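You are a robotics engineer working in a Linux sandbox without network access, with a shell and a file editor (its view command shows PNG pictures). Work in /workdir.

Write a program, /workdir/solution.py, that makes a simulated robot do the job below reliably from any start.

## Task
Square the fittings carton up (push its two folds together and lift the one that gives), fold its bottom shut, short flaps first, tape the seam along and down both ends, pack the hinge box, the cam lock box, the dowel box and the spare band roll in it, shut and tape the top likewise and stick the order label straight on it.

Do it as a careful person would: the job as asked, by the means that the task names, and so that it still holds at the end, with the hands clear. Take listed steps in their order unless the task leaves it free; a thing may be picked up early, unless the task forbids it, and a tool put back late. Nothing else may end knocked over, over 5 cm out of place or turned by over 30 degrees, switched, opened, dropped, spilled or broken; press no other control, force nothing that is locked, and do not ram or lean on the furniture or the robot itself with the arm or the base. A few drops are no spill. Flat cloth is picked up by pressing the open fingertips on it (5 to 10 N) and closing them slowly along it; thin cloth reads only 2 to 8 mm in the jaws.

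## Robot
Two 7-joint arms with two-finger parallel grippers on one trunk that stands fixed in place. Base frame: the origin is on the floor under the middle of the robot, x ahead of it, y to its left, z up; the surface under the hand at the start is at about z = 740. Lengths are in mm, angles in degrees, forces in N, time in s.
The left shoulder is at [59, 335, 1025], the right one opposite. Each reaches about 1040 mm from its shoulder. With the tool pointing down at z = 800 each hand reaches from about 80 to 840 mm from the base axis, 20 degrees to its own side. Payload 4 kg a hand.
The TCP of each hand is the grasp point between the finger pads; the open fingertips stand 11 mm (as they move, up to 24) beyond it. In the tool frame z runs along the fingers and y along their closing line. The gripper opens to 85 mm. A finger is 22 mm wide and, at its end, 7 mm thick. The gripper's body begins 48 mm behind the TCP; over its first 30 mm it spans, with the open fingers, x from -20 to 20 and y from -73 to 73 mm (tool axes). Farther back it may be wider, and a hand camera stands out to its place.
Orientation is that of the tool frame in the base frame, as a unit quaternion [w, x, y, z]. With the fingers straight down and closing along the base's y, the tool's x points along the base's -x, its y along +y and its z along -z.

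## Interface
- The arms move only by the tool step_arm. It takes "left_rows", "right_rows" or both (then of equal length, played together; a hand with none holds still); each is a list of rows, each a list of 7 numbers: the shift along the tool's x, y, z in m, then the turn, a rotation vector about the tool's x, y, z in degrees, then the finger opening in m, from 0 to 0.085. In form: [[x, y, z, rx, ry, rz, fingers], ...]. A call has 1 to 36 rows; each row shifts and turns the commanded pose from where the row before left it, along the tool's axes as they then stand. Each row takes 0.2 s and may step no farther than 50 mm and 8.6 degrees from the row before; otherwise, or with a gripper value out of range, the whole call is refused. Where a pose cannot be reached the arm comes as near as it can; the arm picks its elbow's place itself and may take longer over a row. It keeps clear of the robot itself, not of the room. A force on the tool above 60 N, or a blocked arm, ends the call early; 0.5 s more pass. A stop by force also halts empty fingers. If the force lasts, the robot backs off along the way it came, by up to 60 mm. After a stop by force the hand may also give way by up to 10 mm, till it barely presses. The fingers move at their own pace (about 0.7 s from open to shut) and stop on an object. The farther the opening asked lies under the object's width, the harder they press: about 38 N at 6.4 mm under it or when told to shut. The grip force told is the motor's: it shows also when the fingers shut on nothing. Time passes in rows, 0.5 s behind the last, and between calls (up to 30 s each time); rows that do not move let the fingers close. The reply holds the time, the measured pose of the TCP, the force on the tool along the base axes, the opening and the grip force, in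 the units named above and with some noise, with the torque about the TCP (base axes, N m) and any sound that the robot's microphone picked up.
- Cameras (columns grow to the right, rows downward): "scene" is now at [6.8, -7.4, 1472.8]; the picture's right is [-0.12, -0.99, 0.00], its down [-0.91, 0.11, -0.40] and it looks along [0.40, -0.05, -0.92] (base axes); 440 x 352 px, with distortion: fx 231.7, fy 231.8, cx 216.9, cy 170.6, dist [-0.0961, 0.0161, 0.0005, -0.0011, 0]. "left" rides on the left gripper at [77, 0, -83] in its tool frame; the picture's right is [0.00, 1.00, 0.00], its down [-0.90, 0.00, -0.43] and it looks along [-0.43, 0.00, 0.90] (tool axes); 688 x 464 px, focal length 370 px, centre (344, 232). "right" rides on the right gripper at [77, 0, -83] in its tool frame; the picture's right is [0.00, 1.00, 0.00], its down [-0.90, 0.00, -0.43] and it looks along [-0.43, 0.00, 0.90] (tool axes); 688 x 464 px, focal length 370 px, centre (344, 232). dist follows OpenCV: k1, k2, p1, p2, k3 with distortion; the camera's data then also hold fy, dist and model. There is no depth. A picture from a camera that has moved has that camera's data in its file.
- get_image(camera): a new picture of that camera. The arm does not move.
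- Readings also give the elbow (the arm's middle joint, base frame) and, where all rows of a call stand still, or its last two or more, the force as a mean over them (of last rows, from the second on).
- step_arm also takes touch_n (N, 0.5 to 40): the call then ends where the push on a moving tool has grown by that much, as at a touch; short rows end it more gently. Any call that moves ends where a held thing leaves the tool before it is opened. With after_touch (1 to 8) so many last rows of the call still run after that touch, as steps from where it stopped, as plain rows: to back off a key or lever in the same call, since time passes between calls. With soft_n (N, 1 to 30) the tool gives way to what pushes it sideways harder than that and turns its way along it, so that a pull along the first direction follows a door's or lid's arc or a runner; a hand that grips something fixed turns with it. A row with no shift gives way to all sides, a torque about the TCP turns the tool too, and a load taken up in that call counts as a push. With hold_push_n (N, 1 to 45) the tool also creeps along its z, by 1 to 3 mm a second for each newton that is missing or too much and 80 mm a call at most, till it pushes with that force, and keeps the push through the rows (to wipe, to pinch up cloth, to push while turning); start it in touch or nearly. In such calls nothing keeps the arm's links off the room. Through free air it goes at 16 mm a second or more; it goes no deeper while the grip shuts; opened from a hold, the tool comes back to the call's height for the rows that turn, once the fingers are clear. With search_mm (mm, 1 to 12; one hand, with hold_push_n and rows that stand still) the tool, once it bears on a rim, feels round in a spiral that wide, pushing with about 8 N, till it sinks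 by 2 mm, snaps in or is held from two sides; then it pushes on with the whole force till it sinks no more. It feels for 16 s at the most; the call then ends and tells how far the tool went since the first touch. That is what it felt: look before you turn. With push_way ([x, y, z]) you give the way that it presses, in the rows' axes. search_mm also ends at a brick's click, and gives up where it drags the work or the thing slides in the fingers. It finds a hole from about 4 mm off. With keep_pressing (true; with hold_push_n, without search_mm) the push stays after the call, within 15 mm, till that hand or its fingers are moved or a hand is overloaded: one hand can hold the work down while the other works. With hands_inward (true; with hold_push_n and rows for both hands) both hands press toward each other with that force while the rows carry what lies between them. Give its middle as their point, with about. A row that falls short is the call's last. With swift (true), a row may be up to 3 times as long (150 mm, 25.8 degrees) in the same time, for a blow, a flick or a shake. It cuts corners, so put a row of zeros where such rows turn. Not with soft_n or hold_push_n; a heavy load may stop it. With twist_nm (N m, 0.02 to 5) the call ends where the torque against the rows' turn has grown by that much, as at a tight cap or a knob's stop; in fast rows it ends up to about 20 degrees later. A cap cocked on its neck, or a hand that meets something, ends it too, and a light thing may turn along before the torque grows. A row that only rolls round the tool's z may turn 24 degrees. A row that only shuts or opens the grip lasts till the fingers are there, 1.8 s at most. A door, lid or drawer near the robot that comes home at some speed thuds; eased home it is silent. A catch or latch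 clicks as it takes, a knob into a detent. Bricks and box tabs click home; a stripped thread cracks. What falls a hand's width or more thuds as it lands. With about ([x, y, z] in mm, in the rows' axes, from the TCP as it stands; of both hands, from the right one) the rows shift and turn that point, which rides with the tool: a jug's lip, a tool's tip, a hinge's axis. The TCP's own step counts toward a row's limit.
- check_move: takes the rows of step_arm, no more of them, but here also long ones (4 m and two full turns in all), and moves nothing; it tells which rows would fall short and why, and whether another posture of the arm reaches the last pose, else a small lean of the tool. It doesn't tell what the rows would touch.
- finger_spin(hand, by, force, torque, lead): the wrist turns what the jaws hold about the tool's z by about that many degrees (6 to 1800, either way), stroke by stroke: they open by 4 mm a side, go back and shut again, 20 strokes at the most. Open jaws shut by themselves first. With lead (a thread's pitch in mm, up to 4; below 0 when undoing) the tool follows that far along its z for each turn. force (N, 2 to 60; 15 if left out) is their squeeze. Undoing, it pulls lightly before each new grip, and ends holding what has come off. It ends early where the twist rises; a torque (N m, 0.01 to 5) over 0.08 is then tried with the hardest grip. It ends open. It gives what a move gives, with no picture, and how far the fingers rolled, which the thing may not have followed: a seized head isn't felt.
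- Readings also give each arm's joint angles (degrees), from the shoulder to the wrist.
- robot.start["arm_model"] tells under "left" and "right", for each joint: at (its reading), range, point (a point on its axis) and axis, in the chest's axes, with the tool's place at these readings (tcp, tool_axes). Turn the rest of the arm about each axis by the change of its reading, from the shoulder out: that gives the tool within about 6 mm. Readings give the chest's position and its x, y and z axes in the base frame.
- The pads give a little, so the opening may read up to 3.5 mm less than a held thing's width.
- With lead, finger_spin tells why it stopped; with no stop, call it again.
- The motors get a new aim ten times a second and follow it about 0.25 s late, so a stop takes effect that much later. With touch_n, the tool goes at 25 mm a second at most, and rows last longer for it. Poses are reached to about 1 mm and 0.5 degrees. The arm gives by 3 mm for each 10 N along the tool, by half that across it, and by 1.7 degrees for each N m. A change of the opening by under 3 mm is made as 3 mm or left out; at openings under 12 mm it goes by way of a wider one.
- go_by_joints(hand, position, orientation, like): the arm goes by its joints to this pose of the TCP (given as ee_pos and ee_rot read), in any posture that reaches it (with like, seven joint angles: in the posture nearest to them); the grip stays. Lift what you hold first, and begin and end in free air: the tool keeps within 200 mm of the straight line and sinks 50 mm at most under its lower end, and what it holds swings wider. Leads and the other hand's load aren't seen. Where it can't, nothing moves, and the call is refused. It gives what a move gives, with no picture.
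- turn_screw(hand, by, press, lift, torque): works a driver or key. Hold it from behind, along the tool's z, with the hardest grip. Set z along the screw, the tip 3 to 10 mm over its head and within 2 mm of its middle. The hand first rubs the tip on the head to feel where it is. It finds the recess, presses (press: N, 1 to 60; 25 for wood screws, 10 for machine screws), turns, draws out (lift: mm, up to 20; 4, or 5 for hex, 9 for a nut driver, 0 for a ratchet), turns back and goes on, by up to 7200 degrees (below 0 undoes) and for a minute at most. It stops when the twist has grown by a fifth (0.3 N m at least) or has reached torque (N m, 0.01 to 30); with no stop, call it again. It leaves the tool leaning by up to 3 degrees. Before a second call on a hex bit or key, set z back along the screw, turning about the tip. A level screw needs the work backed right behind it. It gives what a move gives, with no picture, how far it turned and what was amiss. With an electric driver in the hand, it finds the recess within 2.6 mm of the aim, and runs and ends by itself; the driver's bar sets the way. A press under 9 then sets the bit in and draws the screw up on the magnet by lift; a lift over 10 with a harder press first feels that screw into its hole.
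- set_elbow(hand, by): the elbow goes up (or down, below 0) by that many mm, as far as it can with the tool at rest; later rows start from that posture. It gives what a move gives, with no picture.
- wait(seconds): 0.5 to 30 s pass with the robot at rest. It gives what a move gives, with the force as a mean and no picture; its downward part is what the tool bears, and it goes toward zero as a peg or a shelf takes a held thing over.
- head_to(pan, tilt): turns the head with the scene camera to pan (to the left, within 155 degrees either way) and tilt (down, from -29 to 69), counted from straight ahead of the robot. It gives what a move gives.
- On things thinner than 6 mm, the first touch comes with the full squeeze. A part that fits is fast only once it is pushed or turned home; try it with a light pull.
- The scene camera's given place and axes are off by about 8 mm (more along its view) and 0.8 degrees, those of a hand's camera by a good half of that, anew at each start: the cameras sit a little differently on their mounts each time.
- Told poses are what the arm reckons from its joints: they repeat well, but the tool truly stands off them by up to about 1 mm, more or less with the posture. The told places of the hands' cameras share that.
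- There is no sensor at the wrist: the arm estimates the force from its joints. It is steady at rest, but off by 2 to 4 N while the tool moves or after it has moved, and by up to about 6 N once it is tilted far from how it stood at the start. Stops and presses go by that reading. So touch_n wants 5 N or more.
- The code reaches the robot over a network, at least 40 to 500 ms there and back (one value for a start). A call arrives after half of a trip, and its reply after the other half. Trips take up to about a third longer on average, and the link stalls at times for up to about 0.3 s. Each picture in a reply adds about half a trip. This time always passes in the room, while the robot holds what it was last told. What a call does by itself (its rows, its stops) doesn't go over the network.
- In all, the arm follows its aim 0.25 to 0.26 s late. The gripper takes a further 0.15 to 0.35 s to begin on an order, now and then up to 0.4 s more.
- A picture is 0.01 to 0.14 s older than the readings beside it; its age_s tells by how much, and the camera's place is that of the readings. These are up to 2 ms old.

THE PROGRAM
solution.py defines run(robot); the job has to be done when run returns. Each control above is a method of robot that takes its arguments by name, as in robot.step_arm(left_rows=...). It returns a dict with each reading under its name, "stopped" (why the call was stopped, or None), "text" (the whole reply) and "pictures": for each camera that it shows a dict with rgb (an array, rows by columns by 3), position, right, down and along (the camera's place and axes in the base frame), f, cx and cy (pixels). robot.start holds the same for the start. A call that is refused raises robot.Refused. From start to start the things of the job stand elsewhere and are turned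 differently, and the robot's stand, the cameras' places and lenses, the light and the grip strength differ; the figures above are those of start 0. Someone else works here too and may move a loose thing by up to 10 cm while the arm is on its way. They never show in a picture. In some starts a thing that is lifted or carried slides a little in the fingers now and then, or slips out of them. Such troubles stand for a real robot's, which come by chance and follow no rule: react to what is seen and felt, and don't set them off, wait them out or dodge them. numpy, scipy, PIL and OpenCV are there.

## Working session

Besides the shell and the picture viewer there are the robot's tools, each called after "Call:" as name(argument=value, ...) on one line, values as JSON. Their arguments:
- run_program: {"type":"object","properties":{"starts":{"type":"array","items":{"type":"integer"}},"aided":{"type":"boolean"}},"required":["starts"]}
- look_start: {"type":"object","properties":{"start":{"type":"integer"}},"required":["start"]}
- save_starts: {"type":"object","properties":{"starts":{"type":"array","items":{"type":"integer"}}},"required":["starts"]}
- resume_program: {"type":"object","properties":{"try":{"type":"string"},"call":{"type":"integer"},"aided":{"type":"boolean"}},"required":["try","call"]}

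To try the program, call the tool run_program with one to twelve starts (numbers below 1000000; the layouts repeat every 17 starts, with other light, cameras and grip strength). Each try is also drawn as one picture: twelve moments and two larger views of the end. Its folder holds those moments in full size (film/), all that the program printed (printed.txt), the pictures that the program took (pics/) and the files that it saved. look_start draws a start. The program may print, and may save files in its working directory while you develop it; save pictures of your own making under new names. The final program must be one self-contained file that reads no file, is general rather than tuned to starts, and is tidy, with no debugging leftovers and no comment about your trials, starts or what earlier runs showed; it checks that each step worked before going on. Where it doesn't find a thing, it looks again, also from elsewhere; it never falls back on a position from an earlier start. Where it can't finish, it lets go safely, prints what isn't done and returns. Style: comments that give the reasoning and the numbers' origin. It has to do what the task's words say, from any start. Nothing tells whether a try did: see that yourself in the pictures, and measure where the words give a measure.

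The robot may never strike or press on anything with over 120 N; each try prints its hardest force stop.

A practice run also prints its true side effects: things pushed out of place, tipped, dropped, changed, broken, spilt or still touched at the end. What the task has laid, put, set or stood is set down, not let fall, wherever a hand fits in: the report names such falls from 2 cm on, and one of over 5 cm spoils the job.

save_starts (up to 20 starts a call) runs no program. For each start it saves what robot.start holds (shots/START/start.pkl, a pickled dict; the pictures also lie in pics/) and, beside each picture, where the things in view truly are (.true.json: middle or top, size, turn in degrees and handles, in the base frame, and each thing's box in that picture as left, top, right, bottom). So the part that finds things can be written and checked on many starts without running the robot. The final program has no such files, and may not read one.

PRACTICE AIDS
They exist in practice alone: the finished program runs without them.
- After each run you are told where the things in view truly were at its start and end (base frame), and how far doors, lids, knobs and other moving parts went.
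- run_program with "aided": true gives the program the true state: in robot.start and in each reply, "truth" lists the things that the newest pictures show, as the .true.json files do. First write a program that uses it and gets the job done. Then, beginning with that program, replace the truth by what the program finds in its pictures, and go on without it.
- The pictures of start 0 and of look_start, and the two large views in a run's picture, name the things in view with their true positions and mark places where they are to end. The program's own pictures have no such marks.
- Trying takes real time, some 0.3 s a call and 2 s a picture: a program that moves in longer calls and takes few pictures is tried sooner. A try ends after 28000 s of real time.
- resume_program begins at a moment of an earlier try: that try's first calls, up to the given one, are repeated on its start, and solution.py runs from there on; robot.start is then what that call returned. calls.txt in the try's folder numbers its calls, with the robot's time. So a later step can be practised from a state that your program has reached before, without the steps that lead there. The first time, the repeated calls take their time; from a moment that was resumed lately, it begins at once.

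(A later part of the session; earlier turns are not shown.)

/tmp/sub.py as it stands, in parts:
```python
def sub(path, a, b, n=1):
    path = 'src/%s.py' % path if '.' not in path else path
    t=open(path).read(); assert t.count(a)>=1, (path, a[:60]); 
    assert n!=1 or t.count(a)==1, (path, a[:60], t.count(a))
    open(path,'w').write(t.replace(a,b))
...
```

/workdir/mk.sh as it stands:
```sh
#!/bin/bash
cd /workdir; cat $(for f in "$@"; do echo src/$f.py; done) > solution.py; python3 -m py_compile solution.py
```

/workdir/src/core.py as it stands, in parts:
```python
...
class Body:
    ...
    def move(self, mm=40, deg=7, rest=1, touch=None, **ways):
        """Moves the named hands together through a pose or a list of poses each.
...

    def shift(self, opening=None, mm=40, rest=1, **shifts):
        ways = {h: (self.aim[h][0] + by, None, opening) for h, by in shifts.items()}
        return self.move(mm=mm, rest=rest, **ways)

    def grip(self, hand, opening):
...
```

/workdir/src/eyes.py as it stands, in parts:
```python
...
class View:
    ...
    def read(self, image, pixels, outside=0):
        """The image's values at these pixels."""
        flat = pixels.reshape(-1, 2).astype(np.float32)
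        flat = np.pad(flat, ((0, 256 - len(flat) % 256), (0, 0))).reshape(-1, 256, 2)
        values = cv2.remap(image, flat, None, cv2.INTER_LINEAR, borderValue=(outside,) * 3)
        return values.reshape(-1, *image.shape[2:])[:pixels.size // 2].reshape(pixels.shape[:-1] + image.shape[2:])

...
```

```bash
cd /workdir; cat src/job.py
```

```text
# ---------------------------------------------------------------- where to work

TURNING = 160   # the carton needs this radius to swing or flip: 146 to its farthest corner


def clearance(discs, points):
    """The least gap between discs on the table (x, y, radius) and points."""
    return (cdist(points[:, :2], discs[:, :2]) - discs[:, 2]).min()


def discs(places, radius):
    return np.array([(*place.middle[:2], radius) for place in places])


def work_spots(body, eyes):
    """Where to stand the carton: across for flips and packing, and more or less lengthwise for taping,
    whose way uses up most of the right arm's reach."""
    right, left = body.arm[RIGHT], body.arm[LEFT]
    fixed, goods = eyes.points(GUN, LABEL), [eyes.points(name) for name in GOODS]

    def space(x, y, front, back):
        """Goods can be moved, so they only count a little."""
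        disc = vec(x, y, TURNING)[None]
        gap = min(x - eyes.front - front, eyes.to_leaflet(vec(x, y)) - back, clearance(disc, fixed))
        narrow = max(0, y + TURNING + 200 - eyes.left)      # the strip that is left for them
        return 3 * min(gap, 15) - 6 * sum(clearance(disc, points) < 0 for points in goods) - abs(y - 40) / 10 - narrow / 2

    def taping(x, y, yaw):
        boxes = [Place(x, y, z, yaw) for z in (ON_FLAPS, ON_BOTTOM)]
        p, R = gun_pose(boxes[0], -117, -9, LEAN)
        off_left_arm = norm((p - 115 * R[:, 0] - left.shoulder)[:2]) - 90       # the end of the gun's handle
        return min(min(right.room(gun_pose(b, 150, DOWN, 0), gun_pose(b, 118, 15, 0), gun_pose(b, -117, -9, LEAN),
                                  gun_pose(b, -145, DOWN, 30)), left.room(beside_pose(b)), off_left_arm) for b in boxes)

    def strain(x, y, yaw):
        ways = [[gun_pose(Place(x, y, z, yaw), *point) for point in TAPE_WAY] for z in (ON_FLAPS, ON_BOTTOM)]
        return max(min((right.strain(q, way) for q in right.postures(way[0])), default=100) for way in ways)

    def turning(x, y):
        low = Place(x, y, ON_BOTTOM, -90)
        return min(Carry(body, low.but(z=ON_SIDE), low, True, True).margin,
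                   left.room(pack_pose(low, 55, 0, 0, 200), pack_pose(low, 55, -25, -17, 68)) + 20)

    grid = [(x, y) for x in eyes.front + np.arange(100, 300, 12) for y in range(-80, 221, 20)]
    # The gun's roll stands out 205 behind the middle at the height of the leaflet's foot.
    spaces = sorted(((space(x, y, 125, 205), x, y) for x, y in grid), reverse=True)
    expect(spaces[0][0] > -120, 'there is no room to work')
    spots = sorted(((room + min(taping(x, y, yaw), 60) - abs(yaw + 10) / 2, x, y, yaw)
                    for room, x, y in spaces[:110] for yaw in range(-25, 6, 5)), reverse=True)
    _, x, y, yaw = max(spots[:30:2], key=lambda spot: spot[0] - strain(*spot[1:]))
    spaces = sorted(((space(*spot, 95, TURNING) - norm(vec(x, y) - spot) / 10, *spot) for spot in grid), reverse=True)
    across = max(spaces[:70:2], key=lambda s: s[0] + turning(*s[1:]))[1:]
    return Place(*across, ON_FLAPS, -90), Place(x, y, ON_FLAPS, yaw)


def swept(start, goal):
    """Points on the flat carton's outline as it is first shifted and then turned from start to goal."""
    corners = sheet((-FOLD, FOLD), (-124.5, 124.5), (0, 0))
    outline = np.linspace(corners, corners[[1, 3, 0, 2]], 13)[:12].reshape(-1, 3)
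    between = goal.but(yaw=start.yaw)
    places = [start.toward(between, f) for f in np.linspace(0, 1, 5)] + [between.toward(goal, f) for f in np.linspace(0, 1, 6)]
    return np.array([place.put(outline) for place in places])


def squaring_zone(flat, goal, across):
    """Where no goods may be while the flat carton is dragged to goal, squared up and flipped."""
    zone = [discs([Place(*goal.at(-FOLD - 20, ALONG), 0)], 42), discs([squared(goal), across], TURNING),
            discs([Place(*place.at(-165, -40), 0) for place in (squared(goal), across)], 60)]     # the left hand in flips
    if goal is not flat:
        points = swept(flat, goal)[1:].reshape(-1, 3)
        zone.append(np.c_[points[:, :2], np.full(len(points), 8)])
    return np.vstack(zone)


def squaring_place(body, eyes, across):
    """Where to square the carton up: as it lies, or dragged to where fingers fit at its folds and it is in good reach."""
    flat = eyes.place[CARTON]
    fixed, goods = eyes.points(GUN, LABEL), [eyes.points(name)[::3] for name in GOODS]
    fixed_discs = np.c_[fixed[::2, :2], np.zeros(len(fixed[::2]))]

    def gaps(outline):
        return min(clearance(fixed_discs, outline), eyes.to_leaflet(outline).min())

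    def merit(goal):
        left, right = fold_poses(goal)
        lying = squared(goal)
        needs = [hand_gap(right, fixed) - 6, clearance(discs([lying], TURNING), fixed),
                 eyes.to_leaflet(lying.middle) - TURNING, min(goal.at(u, -48)[0] for u in (-FOLD, FOLD)) - eyes.front - 20,
                 body.arm[LEFT].room(shifted(left, 65 * Z)) - 5, body.arm[RIGHT].room(shifted(right, 65 * Z)) - 5]
        return (5 * sum(min(need, 0) for need in needs) - norm((lying.middle - across.middle)[:2]) / 4
                - max(0, abs(goal.yaw + 90) - 12) * 4 - (goal is not flat) * (20 + norm(goal.middle - flat.middle) / 10))

    def on_the_way(goal):
        outlines, zone = swept(flat, goal), squaring_zone(flat, goal, across)
        scrape = min(0, gaps(outlines.reshape(-1, 3)) - min(gaps(outlines[0]) - 1, 8))
        return 10 * scrape - 15 * sum(clearance(zone, points) < 0 for points in goods)

    goals = [Place(*flat.middle + (dx, dy, 0), yaw) for dx in range(-150, 76, 15) for dy in range(-120, 136, 15)
             for yaw in {np.clip(flat.yaw, -100, -80), -90}]
    return max([flat] + sorted(goals, key=merit)[-120:], key=lambda goal: merit(goal) + on_the_way(goal))


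# ---------------------------------------------------------------- the job

class Job:
    """The form that the carton is in tells which step comes next."""

    def __init__(self, robot):
        self.body = Body(robot)
        self.eyes = Eyes(self.body)
        self.surveyed = self.labelled = False
        self.across = self.spot = self.gun_home = self.label_way = None
        self.tape_good, self.checked, self.retaped = False, [], []
        self.maybe_inside, self.lost, self.flaws = [], [], []
        self.steps = [
            ('square the carton up', self.square), ('stand it bottom up', self.flip),
            ('fold the short bottom flaps', self.short_flaps), ('fold the long bottom flaps', self.long_flaps),
            ('tape the bottom', self.tape), ('turn it over', self.turn_over), ('stand it upright', self.flip),
            ('pack it and fold the short top flaps', self.pack), ('fold the long top flaps', self.long_flaps),
            ('tape the top', self.tape), ('stick the label on', self.label)]

    def stage(self):
        return FORMS.index(self.eyes.model[CARTON])

    def reached(self, place=None):
        """Notes the next form; the next look checks it."""
        self.eyes.note(CARTON, place or self.eyes.place[CARTON], FORMS[self.stage() + 1])

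    def loose_goods(self):
        return [name for name in GOODS if name in self.eyes.place]

    def work_zone(self):
        return discs([self.across, self.spot], TURNING)

    def clear(self, zone):
        """Sets aside the goods that lie in the zone, or that could not be picked up past the open carton."""
        body, eyes = self.body, self.eyes
        carton = np.vstack([dots(s) for s in FORMS[7].at(self.across.but(z=ON_BOTTOM))])
        in_the_way = [name for name in self.loose_goods() if clearance(zone, eyes.points(name)) < 0
                      or self.stage() <= 7 and pick_poses(body, eyes, name, carton)[0] < 8]
        for name in sorted(in_the_way, key=lambda n: -pick_poses(body, eyes, n, eyes.others(n))[0]):
            park(body, eyes, RIGHT)
            take_good(body, eyes, name)
            set_aside(body, eyes, np.vstack([zone, discs([self.across], TURNING + 35)]))

    def square(self):
        body, eyes = self.body, self.eyes
        if not self.surveyed:
            survey(body, eyes)
            missing = find(body, eyes, GUN, LABEL, *GOODS)
            expect(not missing, 'not in sight: ' + ', '.join(missing))
            expect(look_over(body, eyes, GUN) > LIKELY, f'the {GUN} is not as expected')
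            self.surveyed = True
        self.gun_home = eyes.place[GUN]
        self.across, self.spot = work_spots(body, eyes)
        flat = eyes.place[CARTON]
        goal = squaring_place(body, eyes, self.across)
        self.clear(np.vstack([squaring_zone(flat, goal, self.across), self.work_zone()]))
        if goal is not flat:
            drag(body, eyes, goal)
        square_up(body, eyes)
        self.reached(squared(eyes.place[CARTON]))

    def flip(self):
        body, eyes, start = self.body, self.eyes, self.eyes.place[CARTON]
        # If it has tumbled so that its taped end is the near one, the flip stands it bottom up again.
        form = FORMS[5] if self.stage() == 6 and abs(wrap(start.yaw + 90)) > 90 else FORMS[self.stage() + 1]
        end = self.across.but(z=form.height)
        if Carry(body, start, end, True, True).margin < 15:
            swing(body, eyes, self.across)
        carry(body, eyes, end, flip=True)
        eyes.note(CARTON, end, form)

    def short_flaps(self):
        swing(self.body, self.eyes, self.across)
        fold_short_flaps(self.body, self.eyes)
        self.reached()

    def long_flaps(self):
        swing(self.body, self.eyes, self.spot)
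        fold_long_flaps(self.body, self.eyes)
        self.reached()

    def tape(self, again=False):
        body, eyes = self.body, self.eyes
        swing(body, eyes, self.spot)
        box = hold_shut(body, eyes)
        take_gun(body, eyes)
        self.tape_good = False
        self.tape_good = tape_seam(body, eyes, box) or again        # over tape, the sounds tell nothing
        if not again:
            self.reached()
        self.put_gun_down()
        self.fetch_gun()

    def check_tape(self):
        """Tapes the seam again, twice at most, if it did not sound right or shows bare card."""
        form = self.stage()
        while form not in self.checked:
            top, end = bare_seam(self.body, self.eyes)
            good = self.tape_good and top < .05 and end < .2
            if good or self.retaped.count(form) == 2:
                self.checked.append(form)
                self.flaws += ['the tape does not cover the whole seam'] * (not good)
            else:
                self.retaped.append(form)
                self.tape(again=True)

    def turn_over(self):
        self.check_tape()
        swing(self.body, self.eyes, self.across)
        self.flip()

    def make_way(self, gap):
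        """Slides the carton off a thing that has landed beside it; gap tells the fingers' room from given obstacles."""
        body, eyes, box = self.body, self.eyes, self.eyes.place[CARTON]
        walls, others = eyes.points(CARTON)[1:], eyes.others(CARTON)[::3]

        def merit(shift):
            return min(gap(walls + shift), 10) + min(cdist((walls + shift)[::4], others).min(), 20) - norm(shift) / 30

        shifts = [far * heading(way) for far in (50, 90, 130) for way in range(0, 360, 30)]
        shifts = [s for s in shifts if eyes.room(box.middle + s) > 85
                  and Carry(body, box, Place(*box.middle + s, box.yaw), abs(wrap(box.yaw, 180)) > 47, False).margin > 0]
        expect(shifts, 'there is no room to move the carton')
        swing(body, eyes, Place(*box.middle + max(shifts, key=merit), box.yaw))

    def make_room(self, name):
        """A good that slipped may have landed too near another or the carton for the fingers."""
        body, eyes = self.body, self.eyes

        def gap(obstacles):
            return pick_poses(body, eyes, name, obstacles)[0]

        if gap(eyes.others(name)) > 0:
            return
        neighbour = max([CARTON, *self.loose_goods()], key=lambda other: gap(eyes.others(name, other)) - 99 * (other == name))
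        if neighbour == CARTON:
            self.make_way(gap)
            neighbour = name
        take_good(body, eyes, neighbour)
        set_aside(body, eyes, discs([self.across], TURNING + 35))
        swing(body, eyes, self.across)

    def put_gun_down(self):
        """Back in its place if the right hand holds it the right way up; else plate down on a free spot, to be taken anew."""
        body, eyes = self.body, self.eyes
        hand = LEFT if body.carrying.get(LEFT) == GUN else RIGHT
        if body.grasp.quarter == 2:
            hand = hand_gun_over(body, eyes, hand)
        home = hand == RIGHT and body.grasp.quarter == 0 and body.arm[hand].room(body.grasp.laying(self.gun_home, 110)) > -10
        if lay_gun(body, eyes, hand, self.gun_home if home else free_gun_spot(body, eyes, hand)) and home:
            eyes.note(GUN, self.gun_home, GUN_MODEL)
            if eyes.look(GUN, hand) or look_over(body, eyes, GUN):
                return
            del eyes.place[GUN]
        park(body, eyes, hand)

    def fetch_gun(self):
        """Brings a gun that has fallen back to its place. Where it can't be gripped, it is dragged first."""
        body, eyes = self.body, self.eyes
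        for _ in range(6):
            if GUN in eyes.place and eyes.model[GUN] is GUN_MODEL:
                return
            find_fallen_gun(body, eyes)
            if pick_gun_up(body, eyes):
                self.put_gun_down()
            else:
                drag_gun(body, eyes)
        raise Trouble('the tape gun is not back in its place')

    def locate(self, *names):
        """Finds these things anew. A good that shows inside the open carton is packed; so is one that slipped over it
        and does not show outside. Returns those that are not found."""
        eyes = self.eyes
        missing = find(self.body, eyes, *names)
        for name in set(names) & set(GOODS):
            inside = name in self.maybe_inside if name in missing else self.stage() == 7 and self.over_carton(eyes.place[name].middle, 0)
            self.lost = [other for other in self.lost if other != name] + [name] * (name in missing and not inside)
            if inside or name in missing:
                eyes.place.pop(name, None)
        return missing

    def over_carton(self, point, margin):
        box = self.eyes.place[CARTON]
        return abs((point - box.middle) @ box.u) < HALF_LENGTH + margin and abs((point - box.middle) @ box.w) < HALF_WIDTH + margin

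    def pack_loose_goods(self):
        body, eyes = self.body, self.eyes
        for name in self.loose_goods():
            self.make_room(name)
            body.fly(right=watch_pose(body, eyes.place[CARTON]))
            take_good(body, eyes, name)
            try:
                put_good(body, eyes)
            except Slipped:
                if self.over_carton(body.pose(LEFT)[0], 60):
                    self.maybe_inside.append(name)
                raise

    def pack(self):
        swing(self.body, self.eyes, self.across)
        self.pack_loose_goods()
        if self.lost:       # they may have been hidden by the others
            self.locate(*self.lost)
            self.pack_loose_goods()
        self.short_flaps()

    def label(self):
        body, eyes = self.body, self.eyes
        if LEFT not in body.carrying and (self.label_way is None or not find_label(body, eyes)):
            self.check_tape()
            swing(body, eyes, label_spot(body, eyes.place[CARTON].facing(0), -70))
            self.label_way = take_label(body, eyes)
        if LEFT in body.carrying:
            stick_label(body, eyes, self.label_way)
            park(body, eyes, LEFT)
        label = find_label(body, eyes)
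        expect(label, 'the label is not on the carton')
        press_label(body, label)
        self.labelled = True
        self.flaws += ['the label is not straight'] * bool(abs(wrap(label.yaw - eyes.place[CARTON].yaw, 180)) > 8)

    def let_go(self):
        """Backs both hands off whatever they touch, lays down the gun or a good, and parks."""
        body, eyes = self.body, self.eyes
        body.aim = {h: (*body.pose(h), body.aim[h][2] if h in body.carrying else body.opening(h)) for h in HANDS}
        for h in sorted(HANDS, key=lambda h: -body.aim[h][0][2]):
            if h not in body.carrying and body.opening(h) < 30 and body.now[h + '_grip_force'] > 8:
                body.grip(h, body.opening(h) + 12)
            p, R, _ = body.aim[h]
            back = p - 35 * R[:, 2] * (h not in body.carrying)
            up = max(0, 1060 + 120 * (body.carrying.get(h) == GUN) - p[2])
            with suppress(FellShort):
                body.move(mm=20, **{h: [(back, R), body.arm[h].within_reach((back + up * Z, R))]})
        park(body, eyes, LEFT)
        if GUN in body.carrying.values():
            self.put_gun_down()
        park(body, eyes, RIGHT)
        if body.carrying.get(LEFT) in GOODS:
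            set_aside(body, eyes, self.work_zone())

    def take_stock(self):
        """Finds out how things stand: the last step may have failed, or done its work all the same."""
        eyes, stage = self.eyes, self.stage()
        if not self.surveyed:
            return
        # Each step begins with a look, so it either has not begun or started from the right form.
        begun = eyes.confirmed.get(CARTON) is FORMS[stage]
        packing = stage == 7 and self.loose_goods()
        eyes.stances[CARTON] = FORMS[stage:stage + 2 - bool(packing)] if begun else FORMS[stage - 1:stage + 1]
        gun = [GUN] * (GUN in eyes.place and eyes.model[GUN] is GUN_MODEL)
        missing = self.locate(CARTON, *gun, *self.loose_goods(), *[LABEL] * (self.label_way is None))
        expect(CARTON not in missing, 'the carton is in none of the forms that it should have')
        if GUN in missing:
            del eyes.place[GUN]
        self.fetch_gun()

    def run(self):
        failures = dict.fromkeys(range(len(FORMS)), 0)
        sound = True
        while not self.labelled:
            stage = self.stage()
            try:
                if not sound:
                    self.let_go()
                    self.take_stock()
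                    sound, stage = True, self.stage()
                self.steps[stage][1]()
            except Trouble as trouble:
                print(f'Trying to {self.steps[stage][0]}: {trouble}.')
                sound = False
                failures[stage] += 1
                if failures[stage] > 5:
                    break
        try:
            self.let_go()
        except Trouble as trouble:
            print(f'Clearing the hands: {trouble}.')
        undone = [] if self.labelled else [name for name, _ in self.steps[self.stage():]]
        undone += self.flaws + [f'the {name} was dropped and not found again' for name in self.lost]
        print('Not done: ' + '; '.join(undone) + '.' if undone else 'The carton is packed, taped and labelled.')


def run(robot):
    Job(robot).run()
```

```bash
cd /workdir; cat sub.py; cat ed.py | head -20; grep -n "\.shift(" src/skills.py src/job.py | grep -n opening; awk 'length>130{print FILENAME": "FNR": "length}' src/core.py src/eyes.py src/skills.py src/job.py; cat src/dbg.py
```

```text
def sub(path, a, b, n=1):
    path = 'src/%s.py' % path if '.' not in path else path
    t=open(path).read(); assert t.count(a)>=1, (path, a[:60]); 
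    assert n!=1 or t.count(a)==1, (path, a[:60], t.count(a))
    open(path,'w').write(t.replace(a,b))
def span(path, a, b, new):
    path = 'src/%s.py' % path
    t=open(path).read(); i=t.index(a); j=t.index(b,i+1); open(path,'w').write(t[:i]+new+t[j:])
from sub import *
sub('job', '''        self.tape_good = tape_seam(body, eyes, box)
''', '''        self.tape_good = False
        self.tape_good = tape_seam(body, eyes, box) or again        # over tape, the sounds tell nothing
''')
sub('core', '''    def force(self, hand):
        return vec(*self.now[hand + '_wrist_force'])

''', '')
sub('dbg', '''_call = Body.call
''', '''_call = Body.call
Body.force = lambda self, hand: vec(*self.now[hand + '_wrist_force'])
''')
src/eyes.py: 520: 134
src/skills.py: 22: 131
src/skills.py: 214: 132
src/skills.py: 441: 136
src/skills.py: 598: 131
src/skills.py: 763: 133
src/skills.py: 901: 131
src/job.py: 280: 137
src/job.py: 288: 131


# ---------------------------------------------------------------- debug layer
import sys, time, traceback, pickle
LOG = open('log.txt', 'w')
def log(*a):
    print(*[np.round(x, 1) if isinstance(x, (np.ndarray, float)) else x for x in a], file=LOG, flush=True)
TRUTH = {}
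def ts(b):
    t = b.now.get('truth', [])
    if isinstance(t, dict): t = t['things']
    t = {x['name'].replace('fittings carton ', '').replace('fittings ', ''): x for x in t}
    TRUTH.clear(); TRUTH.update(t); c = t.get('carton')
    if not t: return ''
    o = '%d,%d,%d y%d t%d ' % (*c['centre'], c['yaw'], c['tilt']) if c else ''
    g = lambda n: '%d' % t[n]['now'] if n in t else '.'
    o += 'W ' + ' '.join(g(w + ' wall') for w in ('left', 'right', 'back'))
    for e in ('bottom', 'top'):
        o += ' ' + e[0].upper() + ' ' + ' '.join(g('%s %s flap' % (w, e)) for w in ('left', 'right', 'front', 'back'))
    return o
_call = Body.call
Body.force = lambda self, hand: vec(*self.now[hand + '_wrist_force'])
NCALL = [0]
F = lambda v: '[' + ' '.join('%.0f' % x for x in v) + ']'
def _where(depth=2):
    fr = sys._getframe(depth)
    while fr.f_code.co_name in ('move', 'shift', 'grip', 'fly', 'wait', '<lambda>', 'feel', 'approach', 'views_from', 'view', 'look', '<listcomp>', 'press', 'park'): fr = fr.f_back
    return '%s:%d' % (fr.f_code.co_name, fr.f_lineno)
def _dbg_call(self, name, **kw):
    try:
        r = _call(self, name, **kw)
    except Refusal as e:
        log('REFUSED', _where(), str(e)[:300]); raise
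    except Slipped as e:
        NCALL[0] += 1; log(NCALL[0], _where(), 'SLIPPED', self.now['stopped']); raise
    NCALL[0] += 1
    t = ts(self)
    if name != 'get_image':
        hs = [h for h in HANDS if h + '_rows' in kw or kw.get('hand') == h]
        log(NCALL[0], _where(), 'J' * (name == 'go_by_joints'), *['%s%s e%s F%s g%.0f/%.0f' % (h[0], F(self.pose(h)[0]), F(self.lag(h)), F(self.force(h)), self.opening(h), self.now[h + '_grip_force']) for h in hs],
            '|', t, *re.findall('heard:(.*)', r['text']), 'STOP ' + r['stopped'][:130] if r['stopped'] else '', '#', 't%d' % self.now['time_s'], *[F(self.joints(h)) for h in hs])
    return r
Body.call = _dbg_call
def _true_place(name):
    t = TRUTH.get({GUN: 'red tape gun'}.get(name, name))
    if not t: return None
    p = Place(*t['centre'], t['yaw'])
    if name == GUN: return Place(*p.at(-39, -18.4), p.yaw)
    if name == LABEL: return p.but(yaw=p.yaw + 90)
    if name == CARTON: return Place(*TRUTH['inside']['top'], p.yaw) if 'inside' in TRUTH else None
    return p
def _overlay(tag, views, solids):
    ims = []
    for v in views:
        im = np.ascontiguousarray(np.clip(v.rgb * 140, 0, 255).astype(np.uint8)[..., ::-1])
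        im[v.hidden > 0] = im[v.hidden > 0] * .8
        for s in solids:
            if v.local(s)[:, 2].min() > 5:
                cv2.polylines(im, [cv2.convexHull(np.int32(v.project(s) * 8))], True, (0, 255, 0), 1, cv2.LINE_AA, 3)
        ims.append(cv2.resize(im, (im.shape[1] * 464 // im.shape[0], 464)))
    cv2.imwrite('o%03d_%s.jpg' % (NCALL[0], tag), np.hstack(ims), [cv2.IMWRITE_JPEG_QUALITY, 80])
_see, _match, SHARES = Eyes.see, Eyes.match, []
def _dbg_match(self, *a):
    r = _match(self, *a); SHARES.append(r[0]); return r
def _dbg_see(self, name, views):
    SHARES.clear(); t0 = time.process_time(); last = self.place.get(name)
    ok = _see(self, name, views)
    p, t = self.place.get(name), _true_place(name)
    log('  see', name[:6], ok, '+'.join(v.name[0] for v in views), 'sh', F(100 * vec(*SHARES))[:40], *(['%s y%.1f' % (F(p.middle), p.yaw), 'form %d' % FORMS.index(self.model[name]) if name == CARTON else '', F(self.values[name]) if self.values[name] is not None and len(self.values[name]) else ''] if p else []),
        'moved %s %.0f' % (F((p.middle - last.middle)[:2]), wrap(p.yaw - last.yaw, 180)) if last else '',
        'err %s %.1f' % (F((p.middle - t.middle)[:2]), wrap(p.yaw - t.yaw, 180)) if p and t else '', 'cpu %.1f' % (time.process_time() - t0))
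    if name == CARTON or not ok or len(views) < 3:
        _overlay(name[:3] + ('' if ok else '_NO'), views, self.solids(name) if p else [])
    return ok
Eyes.see, Eyes.match = _dbg_see, _dbg_match
_fit = fit
def fit(model, place, views, hidden, *a, **k):
    r = _fit(model, place, views, hidden, *a, **k)
    who = sys._getframe(1).f_code.co_name
    if who in ('<listcomp>', 'slide', 'find_label', 'calibrate'):
        log('  fit', who, F(r[0].middle), r[0].yaw, r[1], r[2] * 100, r[3]); _overlay('fit', views, model.at(r[0], r[1]))
    return r
def _wrap(name):
    f = globals()[name]
    def g(*a, **k):
        r = f(*a, **k)
        log('  ->', name, *[(F(x.middle) + ' y%.0f' % x.yaw) if isinstance(x, Place) else x for x in (r if isinstance(r, tuple) else [r])]); return r
    globals()[name] = g
for _n in ('tape_seam', 'bare_seam', 'find_label', 'free_gun_spot', 'pick_gun_up', 'work_spots', 'squaring_place', 'gun_slide', 'label_spot'): _wrap(_n)
_print = print
def _stage_print(*a, **k):
    _print(*a, **k)
    if 'file' not in k: _print('!!', *a, file=LOG, flush=True)
print = _stage_print
_gs = gun_slide
def gun_slide(eyes):
    hand = RIGHT; r = _gs(eyes); eyes.body.call('get_image', camera=SCENE) if TRUTH else 0; t = TRUTH.get('red tape gun')
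    if t and t.get('handles'):
        p, R = eyes.body.pose(hand); c, h = (vec(*t['centre']) - p) @ R, (vec(*t['handles'][0]) - p) @ R
        log('  true gun: dx %.1f' % (c[0] - 39), 'z at centre %.1f' % (c[2] - 8), 'turn %.1f' % -math.degrees((c[2] - h[2]) / 93))
    return r
def _flat(x):
    if isinstance(x, Place): return ('P', *x.middle.tolist(), float(x.yaw))
    if isinstance(x, np.ndarray): return ('A', x.tolist())
    if isinstance(x, dict): return {k: _flat(v) for k, v in x.items()}
    if isinstance(x, (list, tuple)): return type(x)(_flat(v) for v in x)
    return x.item() if isinstance(x, np.generic) else x
def _unflat(x):
    if isinstance(x, tuple) and x and x[0] == 'P': return Place(*x[1:])
    if isinstance(x, tuple) and x and x[0] == 'A': return np.array(x[1])
    if isinstance(x, dict): return {k: _unflat(v) for k, v in x.items()}
    if isinstance(x, (list, tuple)): return type(x)(_unflat(v) for v in x)
    return x
_sfg = Eyes.see_fallen_gun
def _dbg_sfg(self, views, near):
    SHARES.clear(); t0 = time.process_time(); ok = _sfg(self, views, near); t = TRUTH.get('red tape gun')
    log('  fallen', ok, 'near', F(near), 'sh', F(100 * vec(*sorted(SHARES)[::-1][:5])), *([F(self.place[GUN].middle), 'y%.0f' % wrap(self.place[GUN].yaw), F(self.model[GUN].values)] if ok else []),
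        'true %s y%d t%s' % (F(t['centre']), t['yaw'], t.get('tilt')) if t else '', 'cpu %.1f' % (time.process_time() - t0))
    _overlay('fal' + ('' if ok else '_NO'), views, self.solids(GUN) if ok else [])
    return ok
Eyes.see_fallen_gun = _dbg_sfg
_lg = lift_gun
def lift_gun(body, eyes, hand, grasp):
    log('  lift', hand, grasp.quarter, grasp.pitch); _lg(body, eyes, hand, grasp)
def dump(job):
    e, b = job.eyes, job.body
    ids = {n: (FORMS.index(m) if n == CARTON else 0 if n == GUN else e.stances[n].index(m)) for n, m in e.model.items()}
    open('state%d.txt' % NCALL[0], 'w').write(repr(_flat(dict(job={k: v for k, v in vars(job).items() if k not in ('body', 'eyes', 'steps')}, ids=ids,
                     eyes={k: v for k, v in vars(e).items() if k not in ('body', 'stances', 'model', 'confirmed')},
                     aim=b.aim, carrying=b.carrying, width=b.width, wall=b.arm[RIGHT].wall, call=NCALL[0]))))
STATE = None
def restore(job):
    s, e, b = _unflat(STATE), job.eyes, job.body
    vars(job).update(s['job']); vars(e).update(s['eyes']); NCALL[0] = s['call']
    for n, k in s['ids'].items(): e.model[n] = FORMS[k] if n == CARTON else e.stances[n][k]
    b.grasp = USUAL
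    b.width = s.get('width', {h: b.opening(h) for h in s['carrying']}); e.level = e.level * np.ones(3)
    e.stances[CARTON] = [e.model[CARTON]]; e.confirmed = dict(e.model)
    b.carrying, b.arm[RIGHT].wall = s['carrying'], s['wall']
    b.aim = {h: (*b.pose(h), s['aim'][h][2]) for h in HANDS}
def run(robot):
    job = Job(robot)
    if STATE: restore(job)
    def logged(name, f):
        def g():
            log('==', job.stage(), name, 'call', NCALL[0]); dump(job); f()
        return g
    job.steps = [(n, logged(n, f)) for n, f in job.steps]
    try:
        job.run()
    except Exception:
        log(traceback.format_exc()); raise
    finally:
        log('table', job.eyes.front, job.eyes.right, job.eyes.left, job.eyes.leaflet, {k: np.round(v, 1).tolist() for k, v in job.eyes.error.items()})
```

```bash
cd /workdir; grep -n "\.shift(" src/skills.py src/job.py | cut -c1-120; cat > ed.py <<'EOF'
from sub import *
t = open('src/core.py').read()
open('src/core.py', 'w').write('''"""Squares up, folds, tapes, packs and labels the fittings carton with two arms.

Each thing is known as a few convex solids of one colour. Their outlines are fitted to the pictures before every
step, since things may be moved. The carton goes through a fixed row of forms, so the same fit checks that the
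last step worked and, after a mishap, tells where to go on. Lengths are in mm, angles in degrees, forces in N.
"""
''' + t)
sub('core', '''    def shift(self, opening=None, mm=40, rest=1, **shifts):
        ways = {h: (self.aim[h][0] + by, None, opening) for h, by in shifts.items()}
        return self.move(mm=mm, rest=rest, **ways)
''', '''    def shift(self, mm=40, rest=1, **shifts):
        self.move(mm=mm, rest=rest, **{h: (self.aim[h][0] + by,) for h, by in shifts.items()})
''')
EOF
python3 ed.py; grep -n "body.shift(" src/*.py | grep -v "^src/e[0-9]" | grep -E "if body.shift|= body.shift|expect\(.*body.shift"
```

```text
src/skills.py:65:    body.shift(left=50 * Z, right=50 * Z)
src/skills.py:103:    body.shift(left=100 * Z, right=100 * Z)
src/skills.py:134:    body.shift(left=28 * u, right=-28 * u, mm=3, rest=2)
src/skills.py:154:    body.shift(left=-25 * u + 30 * Z)
src/skills.py:155:    body.shift(left=-50 * u + 170 * Z)
src/skills.py:169:    body.shift(right=15 * Z + 6 * box.u, mm=5, rest=0)
src/skills.py:170:    body.shift(right=60 * Z + 90 * box.u)
src/skills.py:174:    body.shift(left=70 * Z - 90 * box.u)
src/skills.py:309:    body.shift(**{h: 90 * Z - SIDE[h] * 70 * box.u for h in HANDS})
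src/skills.py:349:    body.shift(mm=10, **{h: 70 * Z + SIDE[h] * 40 * box.w for h in HANDS})
src/skills.py:350:    body.shift(**{h: 50 * Z + SIDE[h] * 70 * box.w for h in HANDS})
src/skills.py:519:    body.shift(left=50 * Z)
src/skills.py:520:    body.shift(left=100 * box.w)
src/skills.py:537:    body.shift(left=40 * Z, mm=15)
src/skills.py:644:        body.shift(mm=4, rest=0, **{hand: -6 * Z})
src/skills.py:645:        body.shift(mm=6, **{hand: by})
src/skills.py:646:    body.shift(**{hand: 60 * Z})
src/skills.py:681:    body.shift(mm=15, **{giver: 110 * taken[1][:, 2]})
src/skills.py:878:    body.shift(left=-20 * label.u + 25 * Z, mm=3)
src/skills.py:879:    body.shift(left=-40 * label.u + 120 * Z, mm=20)
src/skills.py:930:    body.shift(left=-45 * low[1][:, 2], mm=3)
src/skills.py:931:    body.shift(left=-60 * low[1][:, 2] + 120 * Z)
```

```bash
cd /workdir; cat > ed.py <<'EOF'
from sub import *
sub('job', '''            except Trouble as trouble:
                print(f'Trying''', '''            except MISHAPS as trouble:
                print(f'Trying''')
sub('job', '''        except Trouble as trouble:
            print(f'Clearing''', '''        except MISHAPS as trouble:
            print(f'Clearing''')
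sub('job', '''class Job:
''', '''MISHAPS = (Trouble, LookupError, ValueError, ArithmeticError, cv2.error)    # the others: from a scene that makes no sense


class Job:
''')
sub('dbg', '''    if 'file' not in k: _print('!!', *a, file=LOG, flush=True)
''', '''    if 'file' not in k:
        _print('!!', *a, file=LOG, flush=True)
        if sys.exc_info()[1] and not isinstance(sys.exc_info()[1], Trouble): _print('!! BUG', traceback.format_exc(), file=LOG, flush=True)
''')
EOF
python3 ed.py; ./mk.sh core eyes skills job dbg; cp -r src src_059; (timeout 500 python3 fake.py 2>&1 | tail -25 | cut -c1-200)
```

```text
0 a(490,40) s(502,140|-15) Trying to square the carton up: the spare band roll is not in the fingers. Trying to square the carton up: the spare band roll is not in the fingers. Trying to square the ca
1 a(618,180) s(594,180|-15) Trying to square the carton up: the dowel box is not in the fingers. Trying to square the carton up: the dowel box is not in the fingers. Trying to square the carton up: th
2 a(634,140) s(622,160|-15) Trying to square the carton up: the spare band roll is not in the fingers. Trying to square the carton up: the spare band roll is not in the fingers. Trying to square the c
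3 a(603,40) s(567,160|-20) Trying to square the carton up: the hinge box is not in the fingers. Trying to square the carton up: the hinge box is not in the fingers. Trying to square the carton up: the
4 a(630,140) s(630,140|-15) Trying to square the carton up: the dowel box is not in the fingers. Trying to square the carton up: the dowel box is not in the fingers. Trying to square the carton up: th
5 a(603,80) s(567,160|-15) Trying to square the carton up: the cam lock box is not in the fingers. Trying to square the carton up: the cam lock box is not in the fingers. Trying to square the carton u
6 a(639,120) s(591,160|-20) Trying to square the carton up: the dowel box is not in the fingers. Trying to square the carton up: the dowel box is not in the fingers. Trying to square the carton up: th
7 a(637,120) s(601,120|-25) Trying to square the carton up: the dowel box is not in the fingers. Trying to square the carton up: the dowel box is not in the fingers. Trying to square the carton up: th
8 a(630,120) s(594,180|-15) Trying to square the carton up: the dowel box is not in the fingers. Trying to square the carton up: the dowel box is not in the fingers. Trying to square the carton up: th
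9 a(634,140) s(622,160|-15) Trying to pack it and fold the short top flaps: the hinge box is not in the fingers. Trying to pack it and fold the short top flaps: the hinge box is not in the fingers. Tr
10 a(589,80) s(589,160|-20) Trying to square the carton up: the cam lock box is not in the fingers. Trying to square the carton up: the cam lock box is not in the fingers. Trying to square the carton 
11 a(637,120) s(601,120|-25) Trying to square the carton up: the dowel box is not in the fingers. Trying to square the carton up: the dowel box is not in the fingers. Trying to square the carton up: t
12 a(578,40) s(530,160|-15) Trying to square the carton up: the cam lock box is not in the fingers. Trying to square the carton up: the cam lock box is not in the fingers. Trying to square the carton 
13 a(634,120) s(598,120|-25) Trying to square the carton up: the hinge box is not in the fingers. Trying to square the carton up: the hinge box is not in the fingers. Trying to square the carton up: t
14 a(629,100) s(617,160|-15) Trying to square the carton up: the cam lock box is not in the fingers. Trying to square the carton up: the cam lock box is not in the fingers. Trying to square the carton
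15 a(618,120) s(618,140|-20) Trying to square the carton up: the spare band roll is not in the fingers. Trying to square the carton up: the spare band roll is not in the fingers. Trying to square the 
16 a(617,80) s(569,180|-15) Trying to square the carton up: the hinge box is not in the fingers. Trying to square the carton up: the hinge box is not in the fingers. Trying to square the carton up: th
```

```bash
cd /workdir; sed -n 352,545p src/skills.py; grep -n "opening\|grip_force" fake.py
```

```text
# ---------------------------------------------------------------- taping

ROLLER = vec(180, 32, 8)    # in the tool's axes, with the gun gripped just behind its roll
DOWN = -47      # of the roller under the top: half way down the ends
FAR_LEAN = 6    # of the gun on the far end; the push then points at the grip
LEAN = 80       # on the near end; the blade cuts at 39


def gun_pose(box, u, height, lean):
    """The pose that has the roller u along the seam and height over the top, with the gun nose down
    and its handle leaning toward the near end."""
    R = frame(box.w, leaning(box.u, lean))
    return box.at(u, 0, HALF_HEIGHT + height) - R @ ROLLER, R


# The roller's way in short: (u, height, lean).
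TAPE_WAY = ((160, 40, 0), (145, DOWN, 0), (118, 8, 0), (40, 8, 0), (-40, 8, 25), (-105, 8, 55), (-117, -9, LEAN),
            (-117, DOWN, LEAN), (-145, DOWN, 30), (-150, 60, 20))


def beside_pose(box):
    """The left fingertips on the left flap, leaning away from the gun's path."""
    return by_tip(box.at(0, 53, HALF_HEIGHT - 2), frame(leaning(-box.w, 45), -box.w), 60)


class Grasp:
    """How a hand holds the gun: that many quarter turns round the handle from the roll's side,
    pitched toward the nose, and set back from the roll."""

    def __init__(self, quarter=0, pitch=0, back=0):
        self.quarter, self.pitch, self.back = quarter, pitch, back
        self.axes = turned(X, 90 * quarter) @ turned(Y, pitch) @ frame(-Z, X)
        self.point = -back * X - 7.5 * self.axes[:, 2]      # the fingertips then just pass the handle

    def pose(self, gun, height=HANDLE_AXIS, pitch=0, roll=0):
        """The hand's pose for the gun at this place and in this stance."""
        R = turned(Z, gun.yaw) @ turned(Y, pitch) @ turned(X, roll)
        return gun.at(z=height) + R @ self.point, R @ self.axes

    def carrying_height(self):
        """Over the open flaps; held far back, the gun may hang its nose."""
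        return 300 + 2 * self.back

    def laying(self, gun, height=0):
        """Held by the side, it is let go 40 degrees short of flat, where the hand is still clear of the table."""
        return shifted(self.pose(gun, *FallenGun.on_table(0, (0, -40, 0, 40)[self.quarter]).values), height * Z)


USUAL = Grasp()


def hold_shut(body, eyes):
    """The left fingertips, one on each long flap, hold the near end down."""
    def pose(box, height=0):
        box = box.facing(0)
        return by_tip(box.at(-75, 0, HALF_HEIGHT - 9 + height), frame(leaning(box.u, 12), -box.u), 56)

    def hover(box):
        eye = box.at(z=330) - 260 * box.facing(0).w
        return {LEFT: [body.arm[LEFT].within_reach(pose(box, 130)), pose(box)],
                RIGHT: body.arm[RIGHT].within_reach(eye_pose(eye, box.middle, -box.facing(0).w))}

    box = approach(body, eyes, CARTON, hover, *HANDS, SCENE)
    body.move(left=pose(box, 70))
    body.move(left=pose(box), mm=8, rest=2)
    expect(4 < body.lag(LEFT)[2] < 14, 'the long flaps do not lie shut')
    return box.facing(0)


def take_gun(body, eyes):
    def hover(gun):
        return {RIGHT: [body.arm[RIGHT].within_reach((*USUAL.laying(gun, 240), 50)), USUAL.laying(gun)]}

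    gun = approach(body, eyes, GUN, hover, RIGHT, close=lambda gun: {RIGHT: USUAL.laying(gun, 70)})
    body.feel(right=USUAL.laying(gun))
    body.grip(RIGHT, 0)
    expect(19 < body.opening(RIGHT) < 25, 'the handle of the tape gun is not in the fingers')
    eyes.level = np.zeros(3)
    if (slide := gun_slide(eyes)) is not None:
        eyes.level = slide      # it has not slid yet, so this much is the camera's error
    lift_gun(body, eyes, RIGHT, USUAL)


def lift_gun(body, eyes, hand, grasp):
    body.hold(hand, GUN)
    body.grasp, pose = grasp, body.aim[hand]
    del eyes.place[GUN]
    body.move(mm=10, rest=0, **{hand: shifted(pose, 30 * Z)})
    body.move(mm=30, rest=0, **{hand: [shifted(pose, 80 * Z), body.arm[hand].within_reach(shifted(pose, grasp.carrying_height() * Z))]})


def gun_slide(eyes):
    """How the gun lies in the right hand now, by its roll: its weight turns it a little between the pads.

    None if the roll is nowhere near where it should be."""
    slide = eyes.slide(RIGHT, GUN_MODEL.colour, [(ROLL - HANDLE_AXIS * Z - USUAL.point) @ USUAL.axes], (6, .1, 8, 2), RIGHT)
    return None if slide is None else slide - eyes.level


def lay_gun(body, eyes, hand, spot):
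    """Where it can't be seen how the gun hangs, the hand feels its way down. Returns whether it surely lies at spot."""
    arm, grasp = body.arm[hand], body.grasp
    body.fly(**{hand: [arm.within_reach(grasp.laying(spot, grasp.carrying_height())), grasp.laying(spot)]})
    seen = gun_slide(eyes) if grasp is USUAL else None
    slide = np.zeros(3) if seen is None else seen
    if seen is not None:
        body.move(mm=25, rest=0, **{hand: despite(slide, grasp.laying(spot, 70))})
    # A gun that comes down on its nose stops the hand, or pries the jaws open.
    askew = body.move(mm=5, touch=14, **{hand: despite(slide, grasp.laying(spot, 20))}) or body.opening(hand) > 48
    if not askew:
        body.move(mm=5, rest=2, **{hand: despite(slide, grasp.laying(spot))})
    del body.carrying[hand]
    body.grip(hand, 85 if askew else 50)
    off = shifted(body.aim[hand], -60 * body.aim[hand][1][:, 2])
    body.move(**{hand: [off, arm.within_reach(shifted(off, 180 * Z))]})
    return not askew and (seen is not None or grasp is not USUAL)


def tape_seam(body, eyes, box):
    """Up the far end, along the seam and down the near end, where a tilt brings the blade down.

    The tape takes from about 5 N on, and 1 N m pries a weak grip open: the gun leans so that the lever stays short.
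    For the same reason the roller is lifted round the corners. Returns whether it all sounded right."""
    def way(*points):
        poses = [despite(slide, gun_pose(box, *point)) for point in points]
        return [shifted(pose, -pose[1] @ bent) for pose in poses]

    def roll(normal, wanted, *points):
        """Rolls through the points, and takes what the hand then is held off too little or too much, in mm,
        for the gun having given in the jaws. Returns that."""
        body.move(right=way(*points), mm=4, deg=2.5, rest=2)
        expect(body.opening(RIGHT) < 27, 'the tape gun has caught on something')
        miss = np.clip(wanted - (body.lag(RIGHT) - free) @ normal, -3, 3)
        bent[:] += miss * normal @ body.aim[RIGHT][1]
        return miss

    def tape_end(side, u, lean, heights):
        """Presses on an end and rolls over it, again and harder until the tape is heard to unwind, once in 20 mm."""
        normal, (first, *others) = side * box.u, [(side * u, height, lean) for height in heights]
        for harder in range(3):
            body.heard = ''
            for _ in range(4):
                if roll(normal, 4 + harder, first) < 1:
                    break
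            body.move(right=way(*others), mm=4, rest=2)
            if body.heard.count('rip') - body.heard.count('snap') >= 3:
                return True
        return False

    def seen_slide():
        seen = gun_slide(eyes)
        expect(seen is not None and abs(seen[0]) < 15 and abs(seen[2]) < 13, 'the tape gun has slid in the fingers')
        return seen

    slide, bent = np.zeros(3), np.zeros(3)
    body.fly(right=way(*TAPE_WAY))
    slide = seen_slide()
    body.feel(right=way((150, 40, 0), (145, -30, 0)))
    slide = seen_slide()
    body.move(right=way((145, -30, 0)), mm=5, rest=2)
    free = body.lag(RIGHT)
    ends = tape_end(1, 117, FAR_LEAN, (-30, DOWN, -5))
    roll(Z, 5, (119, 8, 0), (117, 16, 0), (105, 15, 0), (98, 8, 0))
    roll(Z, 5, (40, 8, 0))
    # The tape now holds the flaps: the left hand makes way and pins the carton from the side.
    aside = beside_pose(box)
    body.shift(left=50 * Z)
    body.shift(left=100 * box.w)
    body.fly(left=shifted(aside, 45 * Z + 15 * box.w))
    body.move(left=shifted(aside, 20 * Z))
    body.move(left=aside, mm=6)
    roll(Z, 5, (0, 8, 10), (-40, 8, 27))
    body.move(right=way((-80, 8, 44), (-106, 7, 52)), mm=4, deg=2.5, rest=1)
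    bent[:] = 0
    body.move(right=way((-112, 18, 60), (-128, 13, 70), (-133, 0, 78), (-131, -11, LEAN)), mm=8, deg=4, rest=0)
    ends &= tape_end(-1, 121, LEAN, (-11, -28, DOWN))
    body.move(right=way((-123, DOWN, 55)), mm=8, deg=4, rest=0)
    for u, lean in ((-123, 40), (-124, 35), (-124, 30), (-122, 26)):
        body.heard = ''
        body.move(right=way((u, DOWN, lean)), mm=4, deg=2, rest=2)
        if cut := body.heard.rstrip().endswith('snap'):
            break
    body.move(right=way((-145, DOWN, 30)), mm=6)
    body.move(right=way((-150, 60, 20)))
    body.shift(left=40 * Z, mm=15)
    body.move(left=body.arm[LEFT].within_reach(shifted(aside, 110 * Z + 50 * box.w)))
    return ends and cut


def bare_seam(body, eyes):
    """The shares of the seam and of the near end's tape that show bare card, which is paler than tape."""
    def hover(box):
        box = box.facing(0)
44:            o.update({h+'_ee_pos':p,h+'_ee_rot':[w,x,y,z],h+'_joint angles':s.q[h],h+'_opening':s.g[h],h+'_grip_force':20*(h in s.job.body.carrying) if hasattr(s,'job') else 0})
116:        g.update(find_fallen_gun=ffg,lift_gun=lg,drag_gun=dg,free_gun_spot=fs); Body.opening=lambda b,h:25 if sys._getframe(1).f_code.co_name in ('pick_gun_up','<genexpr>') else b.now[h+'_opening']
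```

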